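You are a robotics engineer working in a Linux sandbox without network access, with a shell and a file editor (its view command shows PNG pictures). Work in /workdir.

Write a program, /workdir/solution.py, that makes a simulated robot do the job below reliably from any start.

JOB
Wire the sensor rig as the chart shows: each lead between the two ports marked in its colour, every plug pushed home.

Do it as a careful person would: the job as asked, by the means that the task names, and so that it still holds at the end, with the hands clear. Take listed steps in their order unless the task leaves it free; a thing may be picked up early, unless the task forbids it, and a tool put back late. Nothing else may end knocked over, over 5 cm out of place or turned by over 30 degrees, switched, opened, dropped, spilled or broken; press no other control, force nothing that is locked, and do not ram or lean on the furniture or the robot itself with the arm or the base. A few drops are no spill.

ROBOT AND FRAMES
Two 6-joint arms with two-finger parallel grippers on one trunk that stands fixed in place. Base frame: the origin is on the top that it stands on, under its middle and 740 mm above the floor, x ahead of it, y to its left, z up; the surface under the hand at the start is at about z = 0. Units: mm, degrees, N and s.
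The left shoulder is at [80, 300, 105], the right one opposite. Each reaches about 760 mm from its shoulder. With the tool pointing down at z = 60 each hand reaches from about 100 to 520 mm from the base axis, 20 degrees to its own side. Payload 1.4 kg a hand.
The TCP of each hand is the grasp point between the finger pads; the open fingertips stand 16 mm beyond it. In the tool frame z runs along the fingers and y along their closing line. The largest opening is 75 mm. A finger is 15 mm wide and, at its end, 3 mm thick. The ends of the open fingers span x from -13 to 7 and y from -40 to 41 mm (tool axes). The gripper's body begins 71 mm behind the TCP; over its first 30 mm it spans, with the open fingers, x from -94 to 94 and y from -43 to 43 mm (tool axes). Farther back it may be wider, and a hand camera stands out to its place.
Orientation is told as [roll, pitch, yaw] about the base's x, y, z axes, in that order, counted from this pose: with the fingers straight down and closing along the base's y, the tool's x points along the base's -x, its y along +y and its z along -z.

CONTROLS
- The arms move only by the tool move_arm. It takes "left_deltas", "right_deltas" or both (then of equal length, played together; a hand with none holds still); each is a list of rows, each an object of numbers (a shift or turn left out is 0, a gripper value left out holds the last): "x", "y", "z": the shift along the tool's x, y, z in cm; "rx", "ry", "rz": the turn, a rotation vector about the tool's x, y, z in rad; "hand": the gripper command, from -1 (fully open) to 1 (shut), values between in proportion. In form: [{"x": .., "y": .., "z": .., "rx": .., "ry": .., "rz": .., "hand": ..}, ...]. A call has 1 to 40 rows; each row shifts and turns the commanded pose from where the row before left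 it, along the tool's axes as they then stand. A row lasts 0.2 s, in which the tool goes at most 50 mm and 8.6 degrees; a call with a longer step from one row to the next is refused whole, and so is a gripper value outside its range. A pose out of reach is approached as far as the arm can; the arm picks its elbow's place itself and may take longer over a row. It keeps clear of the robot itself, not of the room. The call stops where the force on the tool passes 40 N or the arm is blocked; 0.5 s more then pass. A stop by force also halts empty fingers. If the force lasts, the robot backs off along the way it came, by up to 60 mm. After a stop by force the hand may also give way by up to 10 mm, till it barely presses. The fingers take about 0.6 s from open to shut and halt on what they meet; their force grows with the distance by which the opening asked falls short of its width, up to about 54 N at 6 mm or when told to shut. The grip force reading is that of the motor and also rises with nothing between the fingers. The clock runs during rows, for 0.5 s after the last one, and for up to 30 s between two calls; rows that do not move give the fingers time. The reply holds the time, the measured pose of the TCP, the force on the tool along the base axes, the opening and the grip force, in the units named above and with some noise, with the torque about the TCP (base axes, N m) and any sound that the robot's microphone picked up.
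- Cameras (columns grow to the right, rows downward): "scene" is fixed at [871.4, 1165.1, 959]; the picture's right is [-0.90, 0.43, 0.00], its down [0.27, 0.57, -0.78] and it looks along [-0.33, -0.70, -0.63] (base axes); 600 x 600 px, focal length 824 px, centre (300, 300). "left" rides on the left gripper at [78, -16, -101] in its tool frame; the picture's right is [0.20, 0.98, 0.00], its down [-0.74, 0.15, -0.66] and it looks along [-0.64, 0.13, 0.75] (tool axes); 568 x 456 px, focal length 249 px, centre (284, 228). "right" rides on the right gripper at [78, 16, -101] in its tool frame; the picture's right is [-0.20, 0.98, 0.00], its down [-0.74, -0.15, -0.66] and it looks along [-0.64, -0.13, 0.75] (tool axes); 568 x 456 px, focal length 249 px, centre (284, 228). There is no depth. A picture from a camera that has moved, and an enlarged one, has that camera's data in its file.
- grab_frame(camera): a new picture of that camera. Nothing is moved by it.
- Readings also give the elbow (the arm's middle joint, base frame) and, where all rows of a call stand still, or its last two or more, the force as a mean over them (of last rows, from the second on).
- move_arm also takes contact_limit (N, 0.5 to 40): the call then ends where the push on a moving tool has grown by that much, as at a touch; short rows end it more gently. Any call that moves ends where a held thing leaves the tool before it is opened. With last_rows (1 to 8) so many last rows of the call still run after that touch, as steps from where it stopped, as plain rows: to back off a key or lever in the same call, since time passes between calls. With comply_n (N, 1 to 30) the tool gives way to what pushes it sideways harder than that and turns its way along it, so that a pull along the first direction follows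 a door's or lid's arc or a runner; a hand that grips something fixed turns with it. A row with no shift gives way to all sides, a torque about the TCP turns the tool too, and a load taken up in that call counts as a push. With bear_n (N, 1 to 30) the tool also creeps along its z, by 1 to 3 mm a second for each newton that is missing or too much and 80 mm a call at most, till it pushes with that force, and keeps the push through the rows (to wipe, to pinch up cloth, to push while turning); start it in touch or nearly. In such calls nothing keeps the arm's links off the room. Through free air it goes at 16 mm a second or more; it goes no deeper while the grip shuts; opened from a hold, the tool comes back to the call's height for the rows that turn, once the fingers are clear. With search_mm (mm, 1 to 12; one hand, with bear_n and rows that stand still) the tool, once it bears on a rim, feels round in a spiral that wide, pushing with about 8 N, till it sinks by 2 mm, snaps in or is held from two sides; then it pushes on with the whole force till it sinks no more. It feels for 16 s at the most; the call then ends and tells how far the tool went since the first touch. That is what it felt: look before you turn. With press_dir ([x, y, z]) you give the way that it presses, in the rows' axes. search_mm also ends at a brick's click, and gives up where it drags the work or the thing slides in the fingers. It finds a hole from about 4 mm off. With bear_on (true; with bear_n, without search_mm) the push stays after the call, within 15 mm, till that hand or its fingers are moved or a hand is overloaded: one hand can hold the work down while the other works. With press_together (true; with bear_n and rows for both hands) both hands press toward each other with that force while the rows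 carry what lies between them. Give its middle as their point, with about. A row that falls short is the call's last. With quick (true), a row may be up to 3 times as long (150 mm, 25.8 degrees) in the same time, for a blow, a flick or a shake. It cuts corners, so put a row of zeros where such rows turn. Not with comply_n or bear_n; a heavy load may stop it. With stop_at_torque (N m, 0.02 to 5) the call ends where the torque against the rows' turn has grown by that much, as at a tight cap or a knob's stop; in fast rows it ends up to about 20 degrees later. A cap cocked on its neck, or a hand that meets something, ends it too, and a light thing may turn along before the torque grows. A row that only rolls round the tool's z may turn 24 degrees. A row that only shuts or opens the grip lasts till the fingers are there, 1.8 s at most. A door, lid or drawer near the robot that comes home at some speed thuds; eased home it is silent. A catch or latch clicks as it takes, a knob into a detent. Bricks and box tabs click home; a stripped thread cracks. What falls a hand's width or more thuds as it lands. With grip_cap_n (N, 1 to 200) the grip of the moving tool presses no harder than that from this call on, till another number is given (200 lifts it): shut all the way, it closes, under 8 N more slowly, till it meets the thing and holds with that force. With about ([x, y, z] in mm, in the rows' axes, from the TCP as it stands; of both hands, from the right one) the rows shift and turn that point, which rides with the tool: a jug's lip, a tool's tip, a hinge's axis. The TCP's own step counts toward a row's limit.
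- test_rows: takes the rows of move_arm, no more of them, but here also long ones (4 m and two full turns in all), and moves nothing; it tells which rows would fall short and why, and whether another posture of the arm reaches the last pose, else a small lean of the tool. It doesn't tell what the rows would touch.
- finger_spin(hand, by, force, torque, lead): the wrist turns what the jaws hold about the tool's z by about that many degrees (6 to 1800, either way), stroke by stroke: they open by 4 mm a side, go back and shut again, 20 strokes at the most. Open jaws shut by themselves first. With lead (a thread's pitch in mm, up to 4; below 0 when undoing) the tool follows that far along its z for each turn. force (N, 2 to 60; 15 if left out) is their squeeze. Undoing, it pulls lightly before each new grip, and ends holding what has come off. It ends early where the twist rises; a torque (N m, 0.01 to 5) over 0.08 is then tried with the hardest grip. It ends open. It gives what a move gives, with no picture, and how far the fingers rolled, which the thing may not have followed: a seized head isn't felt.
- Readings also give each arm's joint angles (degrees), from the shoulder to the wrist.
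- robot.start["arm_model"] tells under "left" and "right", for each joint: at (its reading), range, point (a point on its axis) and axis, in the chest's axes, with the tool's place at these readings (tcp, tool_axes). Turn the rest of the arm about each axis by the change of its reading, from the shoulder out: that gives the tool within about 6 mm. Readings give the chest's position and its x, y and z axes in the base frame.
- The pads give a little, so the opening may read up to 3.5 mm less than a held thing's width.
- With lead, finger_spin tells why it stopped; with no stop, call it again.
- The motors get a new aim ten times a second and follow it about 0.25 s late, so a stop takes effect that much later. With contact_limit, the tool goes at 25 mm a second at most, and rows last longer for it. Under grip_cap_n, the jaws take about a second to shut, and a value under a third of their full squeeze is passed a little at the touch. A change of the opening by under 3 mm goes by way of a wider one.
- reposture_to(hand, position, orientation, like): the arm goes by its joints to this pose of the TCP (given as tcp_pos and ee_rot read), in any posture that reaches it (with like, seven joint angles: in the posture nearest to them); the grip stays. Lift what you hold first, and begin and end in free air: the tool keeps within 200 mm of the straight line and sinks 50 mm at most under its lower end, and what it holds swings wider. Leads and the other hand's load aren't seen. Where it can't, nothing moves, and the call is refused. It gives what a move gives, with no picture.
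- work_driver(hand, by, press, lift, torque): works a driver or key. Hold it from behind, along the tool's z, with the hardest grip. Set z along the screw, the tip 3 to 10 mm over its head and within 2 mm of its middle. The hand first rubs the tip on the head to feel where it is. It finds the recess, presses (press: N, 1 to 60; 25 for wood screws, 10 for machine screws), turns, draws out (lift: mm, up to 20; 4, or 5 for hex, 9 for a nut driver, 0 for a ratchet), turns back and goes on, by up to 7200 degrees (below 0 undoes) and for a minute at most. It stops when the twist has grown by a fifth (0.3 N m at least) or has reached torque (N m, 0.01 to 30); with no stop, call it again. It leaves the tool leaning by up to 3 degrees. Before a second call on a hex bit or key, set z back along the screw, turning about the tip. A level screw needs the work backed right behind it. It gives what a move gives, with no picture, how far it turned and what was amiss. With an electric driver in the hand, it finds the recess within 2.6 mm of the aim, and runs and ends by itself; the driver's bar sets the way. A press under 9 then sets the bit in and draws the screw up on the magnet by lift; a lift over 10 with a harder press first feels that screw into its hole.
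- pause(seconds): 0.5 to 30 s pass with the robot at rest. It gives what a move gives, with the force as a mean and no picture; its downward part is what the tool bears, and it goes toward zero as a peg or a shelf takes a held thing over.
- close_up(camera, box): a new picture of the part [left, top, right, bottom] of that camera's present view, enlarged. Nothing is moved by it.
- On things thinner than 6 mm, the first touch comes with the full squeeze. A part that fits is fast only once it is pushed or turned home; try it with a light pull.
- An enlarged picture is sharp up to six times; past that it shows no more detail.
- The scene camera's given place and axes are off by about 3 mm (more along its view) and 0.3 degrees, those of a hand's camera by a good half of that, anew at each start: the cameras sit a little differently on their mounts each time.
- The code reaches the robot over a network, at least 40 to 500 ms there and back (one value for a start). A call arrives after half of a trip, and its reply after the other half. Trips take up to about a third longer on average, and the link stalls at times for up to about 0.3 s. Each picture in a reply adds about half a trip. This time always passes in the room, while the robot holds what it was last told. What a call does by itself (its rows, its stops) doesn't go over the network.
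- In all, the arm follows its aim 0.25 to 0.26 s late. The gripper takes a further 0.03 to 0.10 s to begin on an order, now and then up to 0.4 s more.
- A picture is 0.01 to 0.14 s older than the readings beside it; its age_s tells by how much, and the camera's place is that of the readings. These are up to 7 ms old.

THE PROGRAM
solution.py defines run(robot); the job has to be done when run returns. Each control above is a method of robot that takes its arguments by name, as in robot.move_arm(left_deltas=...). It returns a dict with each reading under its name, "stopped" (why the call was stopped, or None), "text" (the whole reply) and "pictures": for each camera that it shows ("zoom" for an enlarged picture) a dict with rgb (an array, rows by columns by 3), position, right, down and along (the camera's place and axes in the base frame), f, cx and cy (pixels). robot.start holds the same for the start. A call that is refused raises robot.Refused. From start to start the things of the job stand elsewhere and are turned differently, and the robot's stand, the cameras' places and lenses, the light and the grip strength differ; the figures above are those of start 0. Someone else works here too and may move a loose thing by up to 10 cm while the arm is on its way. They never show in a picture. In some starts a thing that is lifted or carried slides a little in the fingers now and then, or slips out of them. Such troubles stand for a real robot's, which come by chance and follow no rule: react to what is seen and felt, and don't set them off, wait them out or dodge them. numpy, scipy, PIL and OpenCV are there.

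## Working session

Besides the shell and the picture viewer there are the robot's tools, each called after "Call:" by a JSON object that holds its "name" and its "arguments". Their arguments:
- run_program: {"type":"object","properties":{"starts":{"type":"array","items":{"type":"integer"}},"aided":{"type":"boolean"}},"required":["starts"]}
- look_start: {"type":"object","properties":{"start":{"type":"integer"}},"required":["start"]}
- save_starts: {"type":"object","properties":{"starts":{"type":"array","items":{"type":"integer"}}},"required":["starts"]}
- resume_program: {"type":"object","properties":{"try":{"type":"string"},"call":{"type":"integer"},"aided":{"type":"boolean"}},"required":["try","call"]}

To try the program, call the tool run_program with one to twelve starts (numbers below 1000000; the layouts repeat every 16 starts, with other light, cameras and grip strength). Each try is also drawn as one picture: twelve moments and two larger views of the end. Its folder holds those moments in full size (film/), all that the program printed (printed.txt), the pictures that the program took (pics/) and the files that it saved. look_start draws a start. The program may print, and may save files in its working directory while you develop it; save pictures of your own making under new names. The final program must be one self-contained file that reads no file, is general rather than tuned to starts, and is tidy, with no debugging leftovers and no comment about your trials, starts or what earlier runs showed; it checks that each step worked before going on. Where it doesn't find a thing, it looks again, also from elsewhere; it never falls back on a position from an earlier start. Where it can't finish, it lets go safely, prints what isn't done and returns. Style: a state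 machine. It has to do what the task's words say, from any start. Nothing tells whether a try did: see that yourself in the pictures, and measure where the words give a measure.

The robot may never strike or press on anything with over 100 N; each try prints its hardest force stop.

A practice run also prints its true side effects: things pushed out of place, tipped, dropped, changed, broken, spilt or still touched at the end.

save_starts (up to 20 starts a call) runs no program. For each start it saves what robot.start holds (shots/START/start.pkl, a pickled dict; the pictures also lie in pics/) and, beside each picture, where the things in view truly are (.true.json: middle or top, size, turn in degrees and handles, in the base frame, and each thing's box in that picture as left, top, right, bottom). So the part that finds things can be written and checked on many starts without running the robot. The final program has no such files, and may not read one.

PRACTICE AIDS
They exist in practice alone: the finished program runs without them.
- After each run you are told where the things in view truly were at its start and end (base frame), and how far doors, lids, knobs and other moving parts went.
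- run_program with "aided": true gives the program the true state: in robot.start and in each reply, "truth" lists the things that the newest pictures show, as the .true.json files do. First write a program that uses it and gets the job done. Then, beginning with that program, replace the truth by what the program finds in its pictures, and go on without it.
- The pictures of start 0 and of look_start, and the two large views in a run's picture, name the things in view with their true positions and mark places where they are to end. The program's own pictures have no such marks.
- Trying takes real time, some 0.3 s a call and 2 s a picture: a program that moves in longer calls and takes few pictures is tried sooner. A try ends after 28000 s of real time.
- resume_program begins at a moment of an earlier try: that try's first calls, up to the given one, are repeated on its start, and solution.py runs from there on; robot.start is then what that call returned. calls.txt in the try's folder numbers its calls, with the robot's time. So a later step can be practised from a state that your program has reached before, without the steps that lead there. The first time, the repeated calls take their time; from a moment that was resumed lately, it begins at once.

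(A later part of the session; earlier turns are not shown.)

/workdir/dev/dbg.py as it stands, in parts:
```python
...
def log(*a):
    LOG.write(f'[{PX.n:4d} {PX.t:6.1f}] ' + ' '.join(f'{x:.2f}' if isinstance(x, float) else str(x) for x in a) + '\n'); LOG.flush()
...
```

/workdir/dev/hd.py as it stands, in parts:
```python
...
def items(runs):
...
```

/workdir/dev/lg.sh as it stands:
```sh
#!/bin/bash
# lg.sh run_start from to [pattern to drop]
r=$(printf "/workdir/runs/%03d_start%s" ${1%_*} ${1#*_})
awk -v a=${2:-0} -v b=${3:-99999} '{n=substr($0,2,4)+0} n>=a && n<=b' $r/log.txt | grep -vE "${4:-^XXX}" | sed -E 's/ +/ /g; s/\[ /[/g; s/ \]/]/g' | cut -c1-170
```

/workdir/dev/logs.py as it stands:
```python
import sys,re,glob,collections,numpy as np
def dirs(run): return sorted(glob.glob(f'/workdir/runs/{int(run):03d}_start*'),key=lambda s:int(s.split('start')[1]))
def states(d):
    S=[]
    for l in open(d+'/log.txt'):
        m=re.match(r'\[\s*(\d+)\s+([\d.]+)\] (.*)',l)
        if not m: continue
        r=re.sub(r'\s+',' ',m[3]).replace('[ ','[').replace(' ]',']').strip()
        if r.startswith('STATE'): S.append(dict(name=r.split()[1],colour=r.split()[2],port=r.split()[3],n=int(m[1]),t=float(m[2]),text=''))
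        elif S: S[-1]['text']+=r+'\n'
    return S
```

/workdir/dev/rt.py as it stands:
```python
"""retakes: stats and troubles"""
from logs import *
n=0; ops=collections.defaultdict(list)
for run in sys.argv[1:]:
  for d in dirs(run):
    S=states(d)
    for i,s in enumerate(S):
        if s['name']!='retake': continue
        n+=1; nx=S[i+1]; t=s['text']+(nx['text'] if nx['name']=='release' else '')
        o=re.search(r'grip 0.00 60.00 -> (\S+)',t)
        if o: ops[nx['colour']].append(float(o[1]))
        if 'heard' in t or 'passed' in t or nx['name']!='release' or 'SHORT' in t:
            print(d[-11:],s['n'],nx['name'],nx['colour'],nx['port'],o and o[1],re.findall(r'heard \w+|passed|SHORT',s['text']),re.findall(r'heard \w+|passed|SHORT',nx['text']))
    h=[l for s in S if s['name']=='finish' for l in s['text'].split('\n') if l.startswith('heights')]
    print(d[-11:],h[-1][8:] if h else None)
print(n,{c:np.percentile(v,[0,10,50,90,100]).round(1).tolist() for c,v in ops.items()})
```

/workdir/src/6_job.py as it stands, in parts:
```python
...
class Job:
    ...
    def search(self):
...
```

```bash
cd /workdir && cp -r src src_049 && cd dev && python3 pp.py 49 | sed -E 's/ [a-z][0-9]+:[0-9]+R1//g' | cut -c1-420 | head -12; python3 rt.py 49; python3 po.py 49 | grep -E "^all|^\(|seen"
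```

```text
start114 r2:80p2L1 r8:79p2L1 g9:56 g4:55 y1:60 y7:60 o5:55 o11:88s2p3L1 b6:87u2 b3:59 p10:62 p0@452:119u3 @506:25I1-
start115 r2:70p2L1 r8:74p2L1 g9:56 g4:56 y7:58 y1:93s2p2t2X1B1 o5:62 o11:79p2L1 b6:57 b3:55 p10:54 p0@481:187s2p4L2t2u2 @574:28I1-
start116 r2:66p2L1 r8:68p2L1 g4:51 g9:67 y7@196:56!1 @237:8I1- r8@249:104s2p3L1 y1:52 o5:52 o11:78p2L1 b6:79u2 b3:55 p10:49 p0:73 @623:22I1-
start117 r2:49 r8:53 g9:71p2L1 g4:57 y1:56 y7:67p2L1 o11@264:421s3p5L2t6u8X2 o5@501:250s2p3L1u4 b6:52 b3:55 p10@675:120u3 p0:84s2p2 @788:21I1-
start118 r2:61 r8:61 g9@90:171p2L1u4 g4:58 y7:71 y1:61 o5@271:188u4 o11@349:114p2L1u2 b6:61 b3:64 p10:61 p0@521:96p2L1 @574:24I1-
start119 r2:70p2L1 r8:63 g4:56 g9:77 y7:58 y1:57 o5:70 o11@305:110p2L1u2 b6:59 b3:81t2 p10:57 p0@491:101p2L1 @543:31I1-
start120 r2:66 r8:91p2L1 g9:69 g4@144:451s4p8L4t4u5X1 y1:67 y7:66 o5:67 o11:62 b6@502:97s2p2 b3:70 p0@589:142s2p3L1t2X1 p10@665:83!1 @711:36I1- p0@740:215p2L1t5!1 @867:36I1- y1@899:265s5p7L2t5X4B3 p10@1038:93!1 @1092:34I1- r2@1121:234s2p3L1t5X1B1 @1251:33I1-
start121 r2:70 r8:62 g4:56 g9:58 y7:58 y1:64 o5:61 o11@275:293s3p4L1u5 b6:58 b6@429:461s2p4L3t3u7!2A1 @648:27I1- y7@672:127p3L2 b3:82t2 p0@781:269s8p9L1t2X1B2 p10:67 @969:28I1-
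start122 r2:70p2L1 r8@66:200s3p4L1t6X2B3 g4:55 g9:67 y7:58 y1:81s2p2t2X1B1 o5:60 o11@430:131p2L1u2 b6:53 b3:75t2 p10:91u2 p0@636:143p2L1u3 @708:27I1-
start123 r2:58 r8:81p2L1 g9:64 g4:54 y7:52 y1:65 o5@245:130u3 o11@302:151s2p4L2t3X1B2 b6:57 b3@426:263s4p6L2t5X1!1 @579:25I1- b6@604:107s4p4 p10:58 p0:62 @747:30I1-
start125 r8@22:95s2p2t2X1B1 r2:61 g9:55 g4@162:152s2p4L2t3 y1:64 y7:57 o5@332:102u2 o5@383:109!2A1 @446:21I1- g9@461:104!1A1 g4:57 o11:56 b6:65 b3:66 p10:61 p0:80 @760:23I1-
start127 r2:59 r8:94s2p2t2X1B1 g9:58 g4:65 y1:62 y7:80p2L1 o5:86u2 o11@314:106p3L2 b6:58 b3:57 p10:67 p0@477:112s2p3L1 @535:29I1-
49_start114 0:56/0 1:53/1 2:56/1 3:56/2 4:45/0 6:56/3 7:53/1 8:55/1 9:45/1 10:56/1
49_start115 0:56/2 1:53/1 2:56/2 3:56/2 4:45/1 6:56/4 7:54/1 8:55/1 9:45/0 10:56/3
49_start116 0:56/1 1:53/1 2:55/1 3:56/1 4:45/0 6:56/2 7:53/1 8:55/1 9:45/0 10:57/3
49_start117 0:56/1 1:54/0 2:56/3 3:56/1 4:45/0 6:56/2 7:54/1 8:55/1 9:45/1 10:56/2
49_start118 0:56/2 1:53/1 2:56/1 3:56/3 4:45/1 6:56/2 7:53/0 8:56/1 9:45/0 10:56/2
49_start119 0:56/2 1:53/1 2:56/1 3:56/2 4:46/0 6:56/2 7:53/0 8:56/2 9:45/0 10:56/2
49_start120 0:56/0 1:53/1 2:55/1 3:56/2 4:45/1 6:57/4 7:53/0 8:56/1 9:45/0 10:56/4
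49_start121 0:56/1 1:53/0 2:56/2 3:56/2 4:45/0 6:56/2 7:53/0 8:56/2 9:45/0 10:56/3
49_start122 865 release purple 0 17.10 ['passed'] []
49_start122 0:56/5 1:53/0 2:56/2 3:56/3 4:45/0 6:56/2 7:53/1 8:56/3 9:45/0 10:56/1
49_start123 0:56/4 1:53/1 2:56/3 3:56/1 4:45/1 6:56/3 7:53/0 8:55/1 9:45/0 10:56/3
49_start125 0:56/2 1:53/1 2:55/1 3:56/6 4:46/0 6:56/1 7:53/1 8:55/1 9:45/0 10:57/11
49_start127 0:56/2 1:53/1 2:56/2 3:56/2 4:45/0 6:56/2 7:53/1 8:55/1 9:45/0 10:56/2
144 {'red': [10.0, 10.1, 10.2, 11.0, 11.4], 'purple': [15.8, 15.9, 16.2, 17.5, 18.6], 'blue': [15.8, 15.9, 16.2, 17.4, 18.8], 'green': [12.2, 12.3, 12.6, 12.9, 13.3], 'yellow': [9.4, 9.4, 9.6, 10.3, 11.5], 'orange': [9.4, 9.4, 9.8, 10.4, 11.4]}
all                    n 159 ok 137 found 138 fwd   0.0 sd 1.5 side  -0.1 sd 1.0 dt 5.2 h 0.4
('red',)               n  26 ok  26 found  25 fwd   0.9 sd 0.8 side   0.2 sd 0.6 dt 5.1 h -0.5
('green',)             n  26 ok  24 found  25 fwd   0.6 sd 1.3 side  -0.4 sd 1.4 dt 5.8 h 2.5
('yellow', 'orange')   n  52 ok  41 found  41 fwd   0.5 sd 1.2 side   0.2 sd 1.1 dt 5.5 h 2.9
('blue', 'purple')     n  55 ok  46 found  47 fwd  -1.1 sd 1.4 side  -0.2 sd 0.8 dt 4.7 h -2.6
seen                   n 131 ok 118 found 119 fwd   0.2 sd 1.3 side  -0.1 sd 1.0 dt 5.2 h 0.6
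unseen                 n  28 ok  19 found  19 fwd  -0.7 sd 2.2 side   0.1 sd 0.8 dt 5.1 h -0.7
```

View /workdir/runs/049_start125/film.png

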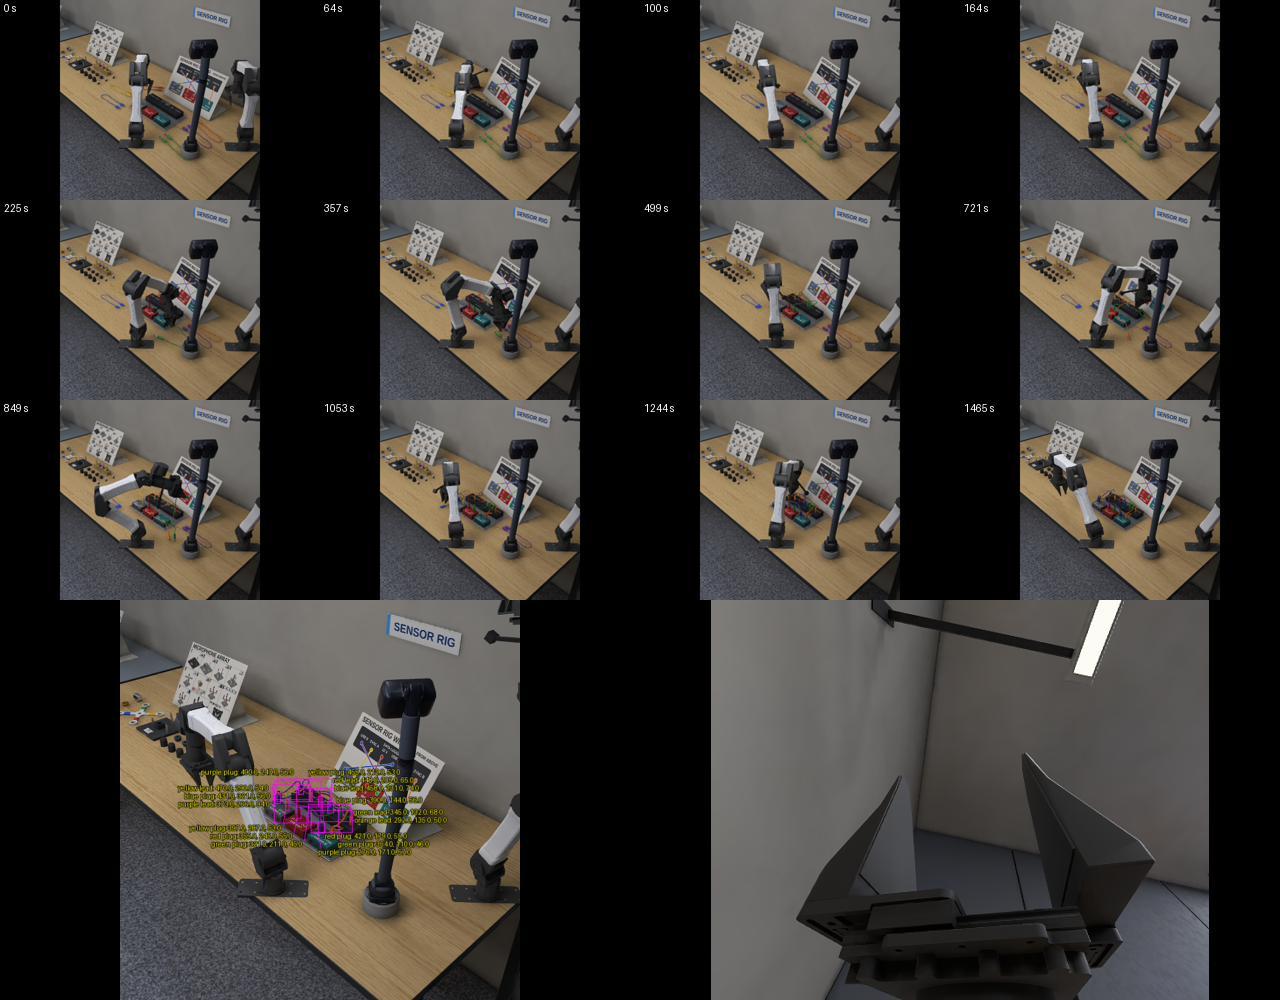

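```bash
cd /workdir/dev && grep -E "heights|STATE (retake|finish|release)" ../runs/049_start125/log.txt | tail -38 | cut -c1-130; ls ../runs/049_start125/v | tail -3; ls ../runs/049_start125/pics | tail -3;  ls ../runs/049_start125/film
```

```text
[ 784 1275.8] STATE retake purple 0
[ 785 1275.8]   heights 0:57/5 1:53/0 2:55/0 3:56/1 4:45/0 6:56/1 7:53/0 8:56/2 9:45/0 10:57/5
[ 792 1289.2] STATE release red 8
[ 795 1291.5] STATE retake red 8
[ 796 1291.5]   heights 0:57/5 1:53/0 2:55/0 3:56/1 4:45/0 6:56/1 7:53/0 8:55/2 9:45/0 10:57/5
[ 804 1305.9] STATE release purple 0
[ 807 1308.3] STATE retake purple 0
[ 808 1308.3]   heights 0:56/5 1:53/0 2:55/0 3:56/1 4:45/0 6:56/1 7:53/0 8:55/2 9:45/0 10:57/5
[ 815 1321.4] STATE release blue 3
[ 818 1323.8] STATE retake blue 3
[ 819 1323.8]   heights 0:56/4 1:53/0 2:55/0 3:57/1 4:45/0 6:56/1 7:53/0 8:55/2 9:45/0 10:57/5
[ 824 1334.1] STATE release purple 10
[ 827 1336.5] STATE retake purple 10
[ 828 1336.5]   heights 0:56/4 2:55/0 3:57/1 4:45/0 5:53/0 6:56/1 7:53/0 8:55/2 9:45/0 10:57/3
[ 833 1347.6] STATE release red 2
[ 836 1350.0] STATE retake red 2
[ 837 1350.0]   heights 0:56/3 1:53/0 2:55/1 3:57/2 4:45/0 6:56/1 7:53/0 8:55/2 9:45/0 10:57/3
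[ 844 1363.3] STATE release yellow 1
[ 847 1365.7] STATE retake yellow 1
[ 848 1365.7]   heights 0:56/3 1:53/1 2:55/1 3:56/6 4:45/0 6:56/1 7:53/0 8:55/1 9:45/0 10:57/3
[ 855 1379.2] STATE release yellow 7
[ 858 1381.7] STATE retake yellow 7
[ 859 1381.7]   heights 0:56/4 1:53/1 2:55/1 3:56/6 4:45/0 6:56/6 7:53/1 8:55/1 9:45/0 10:57/3
[ 866 1395.4] STATE release orange 5
[ 869 1397.7] STATE retake orange 5
[ 870 1397.7]   heights 0:56/4 1:53/1 2:55/1 3:56/6 4:45/0 6:56/6 7:53/1 8:55/1 9:45/0 10:57/3
[ 877 1409.9] STATE release green 9
[ 880 1412.3] STATE retake green 9
[ 881 1412.3]   heights 0:56/4 1:53/1 2:55/1 3:56/6 4:45/0 6:56/6 7:53/1 8:55/1 9:45/0 10:57/3
[ 888 1424.5] STATE release green 4
[ 891 1426.9] STATE retake green 4
[ 892 1426.9]   heights 0:56/4 1:53/1 2:55/1 3:56/6 4:46/0 6:56/6 7:53/1 8:55/1 9:45/0 10:57/3
[ 899 1439.3] STATE release orange 11
[ 902 1441.5] STATE retake orange 11
[ 903 1441.5]   heights 0:56/3 1:53/1 2:55/1 3:56/6 4:46/0 6:56/6 7:53/1 8:55/1 9:45/0 10:57/10
[ 910 1458.8] STATE release blue 6
[ 913 1461.2] STATE finish blue 6
[ 914 1461.2]   heights 0:56/2 1:53/1 2:55/1 3:56/6 4:46/0 6:56/1 7:53/1 8:55/1 9:45/0 10:57/11
0903.pkl
0913.pkl
0914.pkl
975_zoom.png
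976_zoom.json
976_zoom.png
00_0s.png
01_64s.png
02_100s.png
03_164s.png
04_225s.png
05_357s.png
06_499s.png
07_721s.png
08_849s.png
09_1053s.png
10_1244s.png
11_1465s.png
```

```bash
cd /workdir/dev && cat > dist.py <<'EOF'
import glob,re,sys,numpy as np
from collections import Counter
K='USPUJSUSPJUS'; ev=[]; n=Counter(); own=[]; firsts=[]
for run in sys.argv[1:]:
  for d in sorted(glob.glob(f'../runs/0{run}_start*')):
    L=open(d+'/log.txt').read().split('\n'); prev=None; port=None; clean=False
    for l in L:
        m=re.search(r'STATE (\w+) (\w+) (\w+)',l)
        if m:
            if m[1]=='release': port=int(m[3])
            if m[1] not in ('release','choose','retake','finish'): prev=None
        if ' heights' in l:
            H={int(a):(int(b),int(c)) for a,b,c in re.findall(r'(\d+):(\d+)/(\d+)',l)}
            if prev is None: firsts+= [(K[p],v) for p,v in H.items()]
            if prev is not None and port is not None:
                n[K[port]]+=1
                if port in H and port in prev: own.append((K[port],prev[port],H[port]))
                for p in H:
                    if p!=port and p in prev and (H[p][0]-prev[p][0]>=2 or H[p][1]-prev[p][1]>=3): ev.append((d[-8:],port,p,prev[p],H[p]))
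            prev=H
print(n)
for e in ev: print(e)
for k in 'USPJ':
    print(k,'before',sorted(Counter(v[0] for kk,v in firsts if kk==k).items()),'tilt',sorted(Counter(v[1] for kk,v in firsts if kk==k).items()))
    print(k,'after own',sorted(Counter(b[0] for kk,a,b in own if kk==k).items()),'tilt',sorted(Counter(b[1] for kk,a,b in own if kk==k).items()))
EOF
python3 dist.py 47 49
```

```text
Counter({'S': 101, 'U': 95, 'P': 55, 'J': 52})
('start100', 9, 10, (56, 0), (56, 3))
('start102', 4, 3, (56, 0), (56, 5))
('start105', 7, 6, (56, 1), (56, 4))
('start110', 7, 6, (56, 1), (56, 4))
('_start96', 7, 6, (56, 1), (56, 5))
('_start99', 7, 6, (56, 1), (56, 4))
('start116', 5, 10, (56, 6), (57, 10))
('start125', 1, 3, (57, 2), (56, 6))
('start125', 7, 6, (56, 1), (56, 6))
('start125', 11, 10, (57, 3), (57, 10))
U before [(56, 108), (57, 7), (58, 1)] tilt [(0, 6), (1, 36), (2, 41), (3, 19), (4, 7), (5, 2), (6, 3), (7, 1), (11, 1)]
U after own [(56, 88), (57, 6)] tilt [(0, 4), (1, 17), (2, 31), (3, 26), (4, 10), (5, 6)]
S before [(53, 57), (54, 3), (55, 1), (56, 1)] tilt [(0, 37), (1, 25)]
S after own [(53, 45), (54, 6)] tilt [(0, 5), (1, 44), (2, 2)]
P before [(55, 19), (56, 39), (57, 1)] tilt [(0, 5), (1, 17), (2, 21), (3, 14), (4, 1), (5, 1)]
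P after own [(55, 17), (56, 31)] tilt [(0, 2), (1, 13), (2, 14), (3, 13), (4, 6)]
J before [(45, 56), (46, 3)] tilt [(0, 55), (1, 4)]
J after own [(45, 46), (46, 6)] tilt [(0, 18), (1, 34)]
```

```bash
cd /workdir/dev && ./sm.sh 49_120 589 1260 | sed -E 's/ S[0-9]+:[^ ]+//g; s/!heights[^!]*!//g; s/!landing[^!]*!//g; s/@[0-9]+RETAKE +press[^]]*\]//g' | cut -c1-1500
```

```text
@590 1150s SEARCH purple 0 L592:.93(248,19,8;47 r88) @592PICK L594:.89(247,19,9;47 r88) @598LAY_DOWN ->(289,7;148) @602PICK L604:.93(304,15,5;13) H609:84>88c7,19 W(-149,72;0,-32) @627LOST 
@628 1225s SEARCH purple 10 L631:.69(-202,61,8;-164 r-20) @631PICK L633:.79(-198,59,6;-166) H638:95>92c5,6 W(-149,72;0,-36) H655:20>19c-9,21 !alt v655 q 1.00 phi 58>106.8 c [-11.6 -0.7 26.9] tip [11.4 -0.7 19.9] o 15.70 (0.7s) sc 36 T dz -11.8 dxy [1. ! @655LINE_UP H657:19>20c-9,21 @657TOUCH  *snap* seek[-0.2 0.1 -8.9] 
@666 1293s SEARCH purple 10 L670:.35(-57,130,8;11 r88) L677:.94(-58,129,9;11 r88) @677PICK L679:.76(-60,129,8;10 r85) H684:85>84c4,6 W(-149,72;0,-28) H702:20>16c-7,21 !alt v702 q 1.00 phi 58>13.5 c [2.7 -2.9 2.4] tip [8.3 -2.9 25.7] o 8.30 (0.7s) sc 36 T dz 15.8 dxy [11. -8.] t! @702LINE_UP *pop* H704:16>17c-8,23 @704TOUCH  *snap* seek[-0.2 -1.2 -9.2] 
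 @712INSPECT 
@741 1412s SEARCH purple 0 L743:.44(-93,36,48;-129 r85) L746:.75(-103,24,49;-130 r84) @746PICK L748:.68(-103,25,46;-132 r82) H753:85>85c9,8 W(-153,-66;20,-23) *pop, pop* H774:20>37c-4,24 !alt v774 q 0.83 phi 58>45.2 c [10.8 -1.3 8.7] tip [27.8 -1.3 25.6] o 8.70 (0.7s) sc 35 T dz 15.2 dxy [19. -6.]! W(-175,-74;0,-5) H792:20>44c-4,23 !alt v792 q 1.00 phi 37>44.3 c [-3.5 -0.3 23.2] tip [13.3 -0.3 40.3] o 9.10 (0.7s) sc 46 T dz -3.7 dxy [8. -10.! W(-175,-10;0,-5) H808:20>42c-3,22 !alt v808 q 1.00 phi 44>44.3 c [-4.2 0. 24.] tip [12.6 0. 41.1] o 8.60 (0.7s) sc 47 T dz -5.0 dxy [6. -10.] til! @808LAY_DOWN ->(-182,-134;-75) @812PICK L814:.61(-168,-118,9;-55 r84) H819:95>94c6,6 W(-149,72;0,-38) H839:20>47c2,25 !alt v839 q 1.00 phi 58>46.6 c [2.6 -0.6 23.8] tip [20. -0.6 40.3] o 8.60 (0.6s) sc 44 T dz -3.5 dxy [5. -9.] t! W(-175,-10;0,-5) H855:20>27c2,27 !alt v855 q 1.00 phi 47>53.9 c [5.2 -0.9 20.3] tip [24.6 -0.9 34.4] o 8.60 (0.7s) sc 43 T dz -1.0 dxy [8. -10.]! @855LINE_UP H857:q0.50 27>28c1,30 @857TOUCH  seek[-0.6 5.7 -9.5] *snap* press[0.2 6.3 -9.8] 
 @868INSPECT 
@900 1663s SEARCH yellow 1 L902:.89(-178,21,6;-113) @902PICK L904:.97(-178,17,13;-114 e-23) H909:95>94c6,10 W(-149,72;0,-32) @926LOST @926LAY_DOWN ->(-258,-235;-110) @930PICK L932:.00(-276,-250,6;0) 
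@932 1725s SEARCH yellow 1 L935:.84(-216,-159,8;-172 e-12) @935PICK L937:.69(-215,-160,9;-173 e-15) H942:80>80c8,10 W(-153,-78;0,-18) @949BACK_OFF @952LOST 
@953 1767s SEARCH yellow 1 L956:.83(-197,-110,10;-49 e-16) @956PICK L958:.69(-197,-109,9;-49 e-14) H963:86>87c11,11 W(-153,-66;20,-25) @970BACK_OFF @973LOST @973LAY_DOWN ->(-194,-250;-107) @977PICK L979:.00(-184,-235,6;-100) 
@979 1813s SEARCH yellow 1 L982:.83(-171,-197,10;-130 e-16) @982PICK L984:.81(-172,-198,11;-131 e-19) H989:85>87c1,14 W(-149,72;0,-25) @997BACK_OFF @1000LOST 
@1001 1857s SEARCH yellow 1 L1004:.83(-252,-38,6;50) @1004PICK L1006:.74(-250,-38,6;49) H1011:85>84c13,11 W(-153,-78;-10,-22) H1028:20>15c6,18 !alt v1028 q 1.00 phi 58>58.5 c [-5. -0.5 4.5] tip [19.7 -0.5 19.6] o 9.50 (0.5s) sc 31 T dz 15.7 dxy [-2. -9.]! @1028LINE_UP H1030:15>16c6,18 @1030TOUCH  *snap* seek[0.6 0.4 -14.2] 
@1039 1928s SEARCH purple 10 L1043:.28(22,25,49;-99 r88) L1044:.29(22,48,48;82 r88) L1045:.31(24,60,48;85 r85) L1052:.18(-2,57,49;76 r89) L1053:.14(-18,17,48;-121 r89) L1056:.54(37,-77,49;-71 r87) @1056PICK L1058:.69(29,-76,46;-52) H1063:86>84c4,8 W(-149,72;0,-22) *pop* H1082:20>4c-3,23 !alt v1082 q 1.00 phi 58>102.8 c [-11.2 -0.4 32.4] tip [12.2 -0.4 27.1] o 16.00 (0.7s) sc 35 T dz -12.3 dxy [-1! @1082LINE_UP H1084:q0.52 4>5c-3,22 @1084TOUCH  *snap* seek[-0.3 -0.1 -9.] 
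 @1093INSPECT 
@1122 2055s SEARCH red 2 L1124:.88(-21,60,46;161) @1124PICK L1126:.87(-22,56,49;151 e-17) H1131:85>81c9,4 W(-149,72;0,-25) H1148:58>42c5,9 !alt v1148 q 1.00 phi 20>42.0 c [5. -1. 9.4] tip [21.7 -1. 27.9] o 10.10 (0.5s) sc 51 T dz 2.6 dxy [8. -8.] til! W(-175,-10;0,-5) H1162:42>42c5,9 !alt v1162 q 1.00 phi 20>41.4 c [5.3 -1.1 9.] tip [21.8 -1.1 27.7] o 10.40 (0.7s) sc 51 T dz 3.1 dxy [10. -10.]! W(-175,-74;0,-5) H1175:41>41c5,9 !alt v1175 q 1.00 phi 20>41.2 c [5.2 -1.1 9.1] tip [21.7 -1.1 27.9] o 10.50 (0.6s) sc 49 T dz 2.4 dxy [10. -10.! @1175LAY_DOWN ->(-256,-152;-124) @1179PICK L1181:.95(-240,-127,8;-96 e-10) L1183:.90(-239,-124,5;-98) H1188:85>85c10,10 W(-153,-66;20,-23) @1205BACK_OFF @1208LOST 
@1209 2203s SEARCH red 2 L1212:.93(-181,-70,6;-7) @1212PICK L1214:.95(-180,-73,6;-10) H1219:76>79c7,14 W(-153,-78;0,-17) H1238:20>14c-5,22 !alt v1238 q 1.00 phi 58>57.4 c [-2. -1.9 12.] tip [19. -1.9 25.4] o 10.10 (0.5s) sc 31 T dz 11.0 dxy [11. -9.]! @1238LINE_UP H1240:14>16c-5,21 @1240TOUCH  seek[0.1 -0.4 -8.1] press[0.7 0.4 -6.5] *snap* press[-1. 0.6 -9.8] 
 @1252INSPECT
```

```bash
cd /workdir/dev && ./sm.sh 49_121 275 970 | sed -E 's/ S[0-9]+:[^ ]+//g; s/!heights[^!]*!//g; s/!landing[^!]*!//g; s/@[0-9]+RETAKE +press[^]]*\]//g' | cut -c1-1500
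```

```text
@276 471s SEARCH orange 11 L278:.41(182,39,6;-86) L279:.74(182,71,6;97) @279PICK L281:.91(182,72,7;97) 
@286 486s SEARCH orange 11 L289:.28(148,27,46;132) L290:.92(181,74,7;90) @290PICK L292:.68(182,72,6;90) 
@297 505s SEARCH orange 11 L300:.19(146,30,14;-57) L301:.92(180,74,7;90) @301PICK L303:.45(182,74,6;90) @307LAY_DOWN ->(341,-11;154) @311PICK L313:.94(356,-24,7;-16) H317:85>84c9,10 W(153,-66;180,-28) H335:20>5c0,13 !alt v335 q 0.95 phi 58>75.5 c [-9.4 0.5 22.7] tip [18.7 0.5 29.9] o 9.30 (0.5s) sc 40 T none! @335LINE_UP H337:5>5c-0,14 @337TOUCH  seek[-0.6 1.7 -8.8] press[-0.5 1.7 -5.6] press[-0.1 2. -6.7] seek[1.6 2.2 -8.8] press[0.1 2.2 -8.3] press[-0.7 2. -6.6] @348LINE_UP H350:5>5c-1,14 @350TOUCH  seek[2.5 -8.6 0.5] press[-0.5 -11.2 2.5] @358LINE_UP H360:5>5c-1,14 @360TOUCH  seek[-1.4 1.6 -0.6] press[-3.2 -1.6 1.8] @368LINE_UP H370:5>5c-1,14 @370TOUCH  seek[0.1 1.3 -9.9] press[0.5 1.7 -8.] press[-0. 2.2 -7.5] seek[2.3 2.3 -9.6] press[1.1 2.3 -9.1] press[0.8 2.5 -7.8] @382LINE_UP H384:5>6c-0,13 @384TOUCH  *snap* seek[0.6 0.2 -12.4] 
@392 764s SEARCH blue 3 L394:.96(-260,-93,5;4) L395:.94(-257,-133,5;4) @395PICK L397:.95(-260,-92,5;4) H402:95>98c7,13 W(-153,-78;-10,-36) H420:20>22c-6,25 !alt v420 q 1.00 phi 58>71.8 c [-10.9 1. 27.] tip [11.9 1. 34.5] o 16.30 (0.6s) sc 44 T dz -7.2 dxy [-17. 5.] t! @420LINE_UP H422:q0.67 22>24c-6,25 @422TOUCH  *snap* seek[-2.6 -0.8 -9.1] 
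@430 822s SEARCH blue 3 L432:.96(-228,-151,5;-86) @432PICK L434:.97(-229,-153,5;-86) H438:85>88c6,14 W(-153,-66;20,-26) H456:20>20c-7,24 !alt v456 q 1.00 phi 58>19.8 c [-6.7 1.6 24.] tip [1.5 1.6 46.6] o 16.20 (0.6s) sc 45 T dz -4.5 dxy [-11. 3.] t! @456LINE_UP H458:q0.67 20>21c-8,25 @458TOUCH  seek[-72.5 -39. -16.6] press[-76. -42.8 -29.6] seek[-81.5 -41.8 -34.5] press[-81.3 -43.4 -32.3] press[-86.3 -43.1 -31.4] @471LINE_UP H473:21>21c-7,25 @473TOUCH  seek[-57.7 -24.4 -8.3] press[-66.5 -32.1 -3.4] @481LINE_UP H483:q0.72 21>21c-7,25 @483TOUCH  seek[-54.7 -24.2 -7.2] press[-63.2 -34.5 -2.6] @491LINE_UP H493:21>21c-7,25 @493TOUCH  seek[-67.1 -13. -5.4] press[-76.4 -21.8 -0.9] @501LINE_UP H503:21>22c-8,26 @503TOUCH  seek[-76.3 -23.9 1.2] @510LINE_UP @510LAY_DOWN ->(19,-176;-43) *pop* @514PICK L516:.00(10,-189,5;0) 
@516 1035s SEARCH blue 3 L519:.17(-103,0,13;-108) L520:.16(-114,19,13;157) L521:.12(-174,68,16;153 r90) L523:.25(-164,-109,8;-155 r77) L526:.33(-170,-107,5;-129) L527:.35(-51,13,35;24 r-39) L528:.38(-62,18,27;-1 e14 r-46) L531:.49(-161,-110,14;16 e24 r-56) L532:.14(-113,29,16;138 r89) L533:.24(-95,20,16;-40 r89) L534:.00(-64,37,13;51) L537:.31(-93,1,16;43 r-29) L540:.42(-168,-110,15;-167 e-26 r-25) L541:.40(-62,14,17;33 r89) *thud* L548:.20(-130,38,16;-92 r88) @556PUT_ASIDE @556HOIST *pop* ->(16,-177;-43) H567:q0.50 5>2c-13,3 @567LINE_UP H569:2>3c-14,5 @569TOUCH  seek[3.5 6.8 -1.] press[2.4 4.8 0.9] @577LINE_UP @577LAY_DOWN ->(-216,10;61) @581PICK L583:.78(-213,-4,8;46 r77) H588:84>87c4,11 W(-153,-78;-10,-31) H607:20>33c-12,21 !alt v607 q 1.00 phi 58>60.6 c [-7.3 1.8 17.4] tip [13.6 1.8 29.2] o 8.50 (0.7s) sc 40 T dz 2.2 dxy [-7. 2.] ti! @607LAY_DOWN ->(-78,-159;-11) @611PICK L613:.80(-93,-137,9;54 e9 r-21) L615:.73(-94,-139,6;53) H620:84>86c4,12 W(-153,-78;-10,-30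) H638:20>16c-4,21 !alt v638 q 1.00 phi 58>16.8 c [-4.4 1.5 21.2] tip [2.5 1.5 44.2] o 16.00 (0.7s) sc 46 T dz -3.8 dxy [-12. 3.] ! @638LINE_UP H640:16>18c-5,22 @640TOUCH  *snap* seek[-1.2 -0.2 -9.3] 
 @649INSPECT 
@673 1310s SEARCH yellow 7 L675:.96(240,51,5;78) @675PICK L677:.63(241,53,6;77) @681LAY_DOWN ->(-78,-223;85) @685PICK L687:.85(-78,-216,6;175) L689:.93(-75,-215,6;175) @692LAY_DOWN ->(-174,-207;66) @696PICK L698:.91(-185,-214,6;-141) H702:85>89c6,12 W(-153,-78;20,-27) H720:20>22c3,15 !alt v720 q 1.00 phi 58>21.9 c [3.4 -0.1 14.7] tip [14.2 -0.1 41.7] o 9.80 (0.6s) sc 50 T dz 5.9 dxy [-7. 7.] t! @720LINE_UP H722:22>22c4,14 @722TOUCH  seek[1. 1.5 -10.8] *snap* press[-0.4 1. -14.] 
@732 1437s SEARCH blue 3 L734:.97(-141,-188,5;-84) @734PICK L736:.94(-141,-190,5;-84) H741:85>88c4,14 W(-149,72;0,-40) H758:20>36c-3,22 !alt v758 q 1.00 phi 58>35.5 c [-3. 1.4 21.7] tip [11. 1.4 41.3] o 15.90 (0.7s) sc 62 T dz -1.2 dxy [-14. 4.] t! W(-175,-74;0,-5) H772:20>-2c-10,20 !alt v772 q 1.00 phi 36>-1.8 c [-10.6 1.4 20.2] tip [-11.4 1.4 44.2] o 16.00 (0.7s) sc 40 T dz -2.2 dxy [-11. 4! @772LINE_UP H774:-2>0c-12,22 @774TOUCH  *snap* seek[0.5 0.7 -9.2] 
@782 1520s SEARCH purple 0 L784:.98(226,10,5;117) L785:.98(264,32,5;115) @785PICK L787:.87(266,34,5;116) H792:85>85c4,14 W(149,72;170,-23) H809:20>23c-8,21 !alt v809 q 1.00 phi 58>22.6 c [-7.7 1.2 20.] tip [1.5 1.2 42.1] o 15.80 (0.6s) sc 47 T dz -2.2 dxy [-9. 8.] ti! @809LINE_UP H811:23>25c-10,22 @811TOUCH  @812BACK_OFF H816:q0.17 25>25c-9,22 @816LOST @816LAY_DOWN ->(-219,20;-141) @820PICK L822:.80(-204,-1,16;-147 e-36) 
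@827 1597s SEARCH purple 10 L830:.81(-197,10,16;-147 e-35) @830PICK L832:.97(-201,5,16;-149 e-38) 
@837 1618s SEARCH purple 0 L840:.86(-194,19,16;-151 e-36) @840PICK L842:.96(-198,16,17;-153 e-40) 
@848 1639s SEARCH purple 0 L851:.87(-194,28,16;-153 e-37) @851PICK L853:.95(-198,24,16;-155 e-38) 
@858 1659s SEARCH purple 0 L861:.84(-191,34,16;-156 e-36) @861PICK L863:.94(-193,34,17;-157 e-38) 
@868 1679s SEARCH purple 0 L871:.87(-189,42,16;-153 e-37) @871PICK L873:.96(-193,38,16;-153 e-37) 
@878 1698s SEARCH purple 0 L881:.89(-186,52,16;-156 e-38) @881PICK L883:.72(-186,53,17;-156 e-39) @889BACK_OFF 
@892 1722s SEARCH purple 0 L895:.86(-187,52,17;-156 e-38) @895PICK L897:.93(-188,53,15;-156 e-37 r15) H902:65>66c4,18 W(-153,-78;20,-10) H917:20>22c-7,26 !alt v917 q 1.00 phi 58>20.7 c [-6.6 1.4 24.6] tip [1.9 1.4 47.] o 16.00 (0.6s) sc 44 T dz -2.5 dxy [-11. 4.] t! @917LINE_UP H919:q0.68 21>23c-7,25 @919TOUCH  *snap* seek[-2.6 -0.4 -9.] 
@928 1789s SEARCH purple 10 L934:.53(-191,119,5;47 r-9) @934PICK L936:.77(-192,114,8;48 r89) H941:85>83c8,12 W(-153,-78;0,-21) H960:20>18c-2,9 !alt v960 q 1.00 phi 58>17.2 c [-1.3 -0.8 7.9] tip [5.8 -0.8 30.8] o 8.50 (0.5s) sc 32 T dz 11.2 dxy [-5. 5.] t! @960LINE_UP H962:18>18c-2,9 @962TOUCH  *snap* seek[0.4 1. -7.5] 
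 @970INSPECT
```

```bash
cd /workdir; ls; ls src; wc -l src/*; cat mk.sh; cat dev/ed.py
```

```text
__pycache__
b.sh
dev
kin.py
mk.sh
mont.py
pics
runs
shots
solution.py
src
src_029
src_030
src_031
src_033
src_040
src_042
src_043
src_047
src_049
start0
v
1_base.py
2_view.py
3_plug.py
4_arm.py
5_plan.py
6_job.py
  153 src/1_base.py
  252 src/2_view.py
  320 src/3_plug.py
  308 src/4_arm.py
  224 src/5_plan.py
  662 src/6_job.py
 1919 total
#!/bin/bash
# mk.sh '<json cfg>'  : development build ;  mk.sh final : the final file
cd /workdir
if [ "$1" = final ]; then cat src/[0-9]*.py > solution.py; else echo "${1:-{\}}" > dev/cfg.json; cat src/[0-9]*.py dev/dbg.py > solution.py; fi
python3 -m py_compile solution.py && echo built
def sub(f,a,b,n=1):
    f={'B':'1_base','V':'2_view','P':'3_plug','A':'4_arm','R':'5_plan','J':'6_job'}.get(f,f); f=f if '/' in f else f'/workdir/src/{f}.py'
    s=open(f).read(); assert s.count(a)>=1,(f,a); open(f,'w').write(s.replace(a,b) if n==0 else s.replace(a,b,n))
def cut(f,a,b,new):
    f={'B':'1_base','V':'2_view','P':'3_plug','A':'4_arm','R':'5_plan','J':'6_job'}.get(f,f); f=f if '/' in f else f'/workdir/src/{f}.py'
    s=open(f).read(); i=s.index(a); k=s.index(b,i) if b else len(s); open(f,'w').write(s[:i]+new+s[k:])
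```

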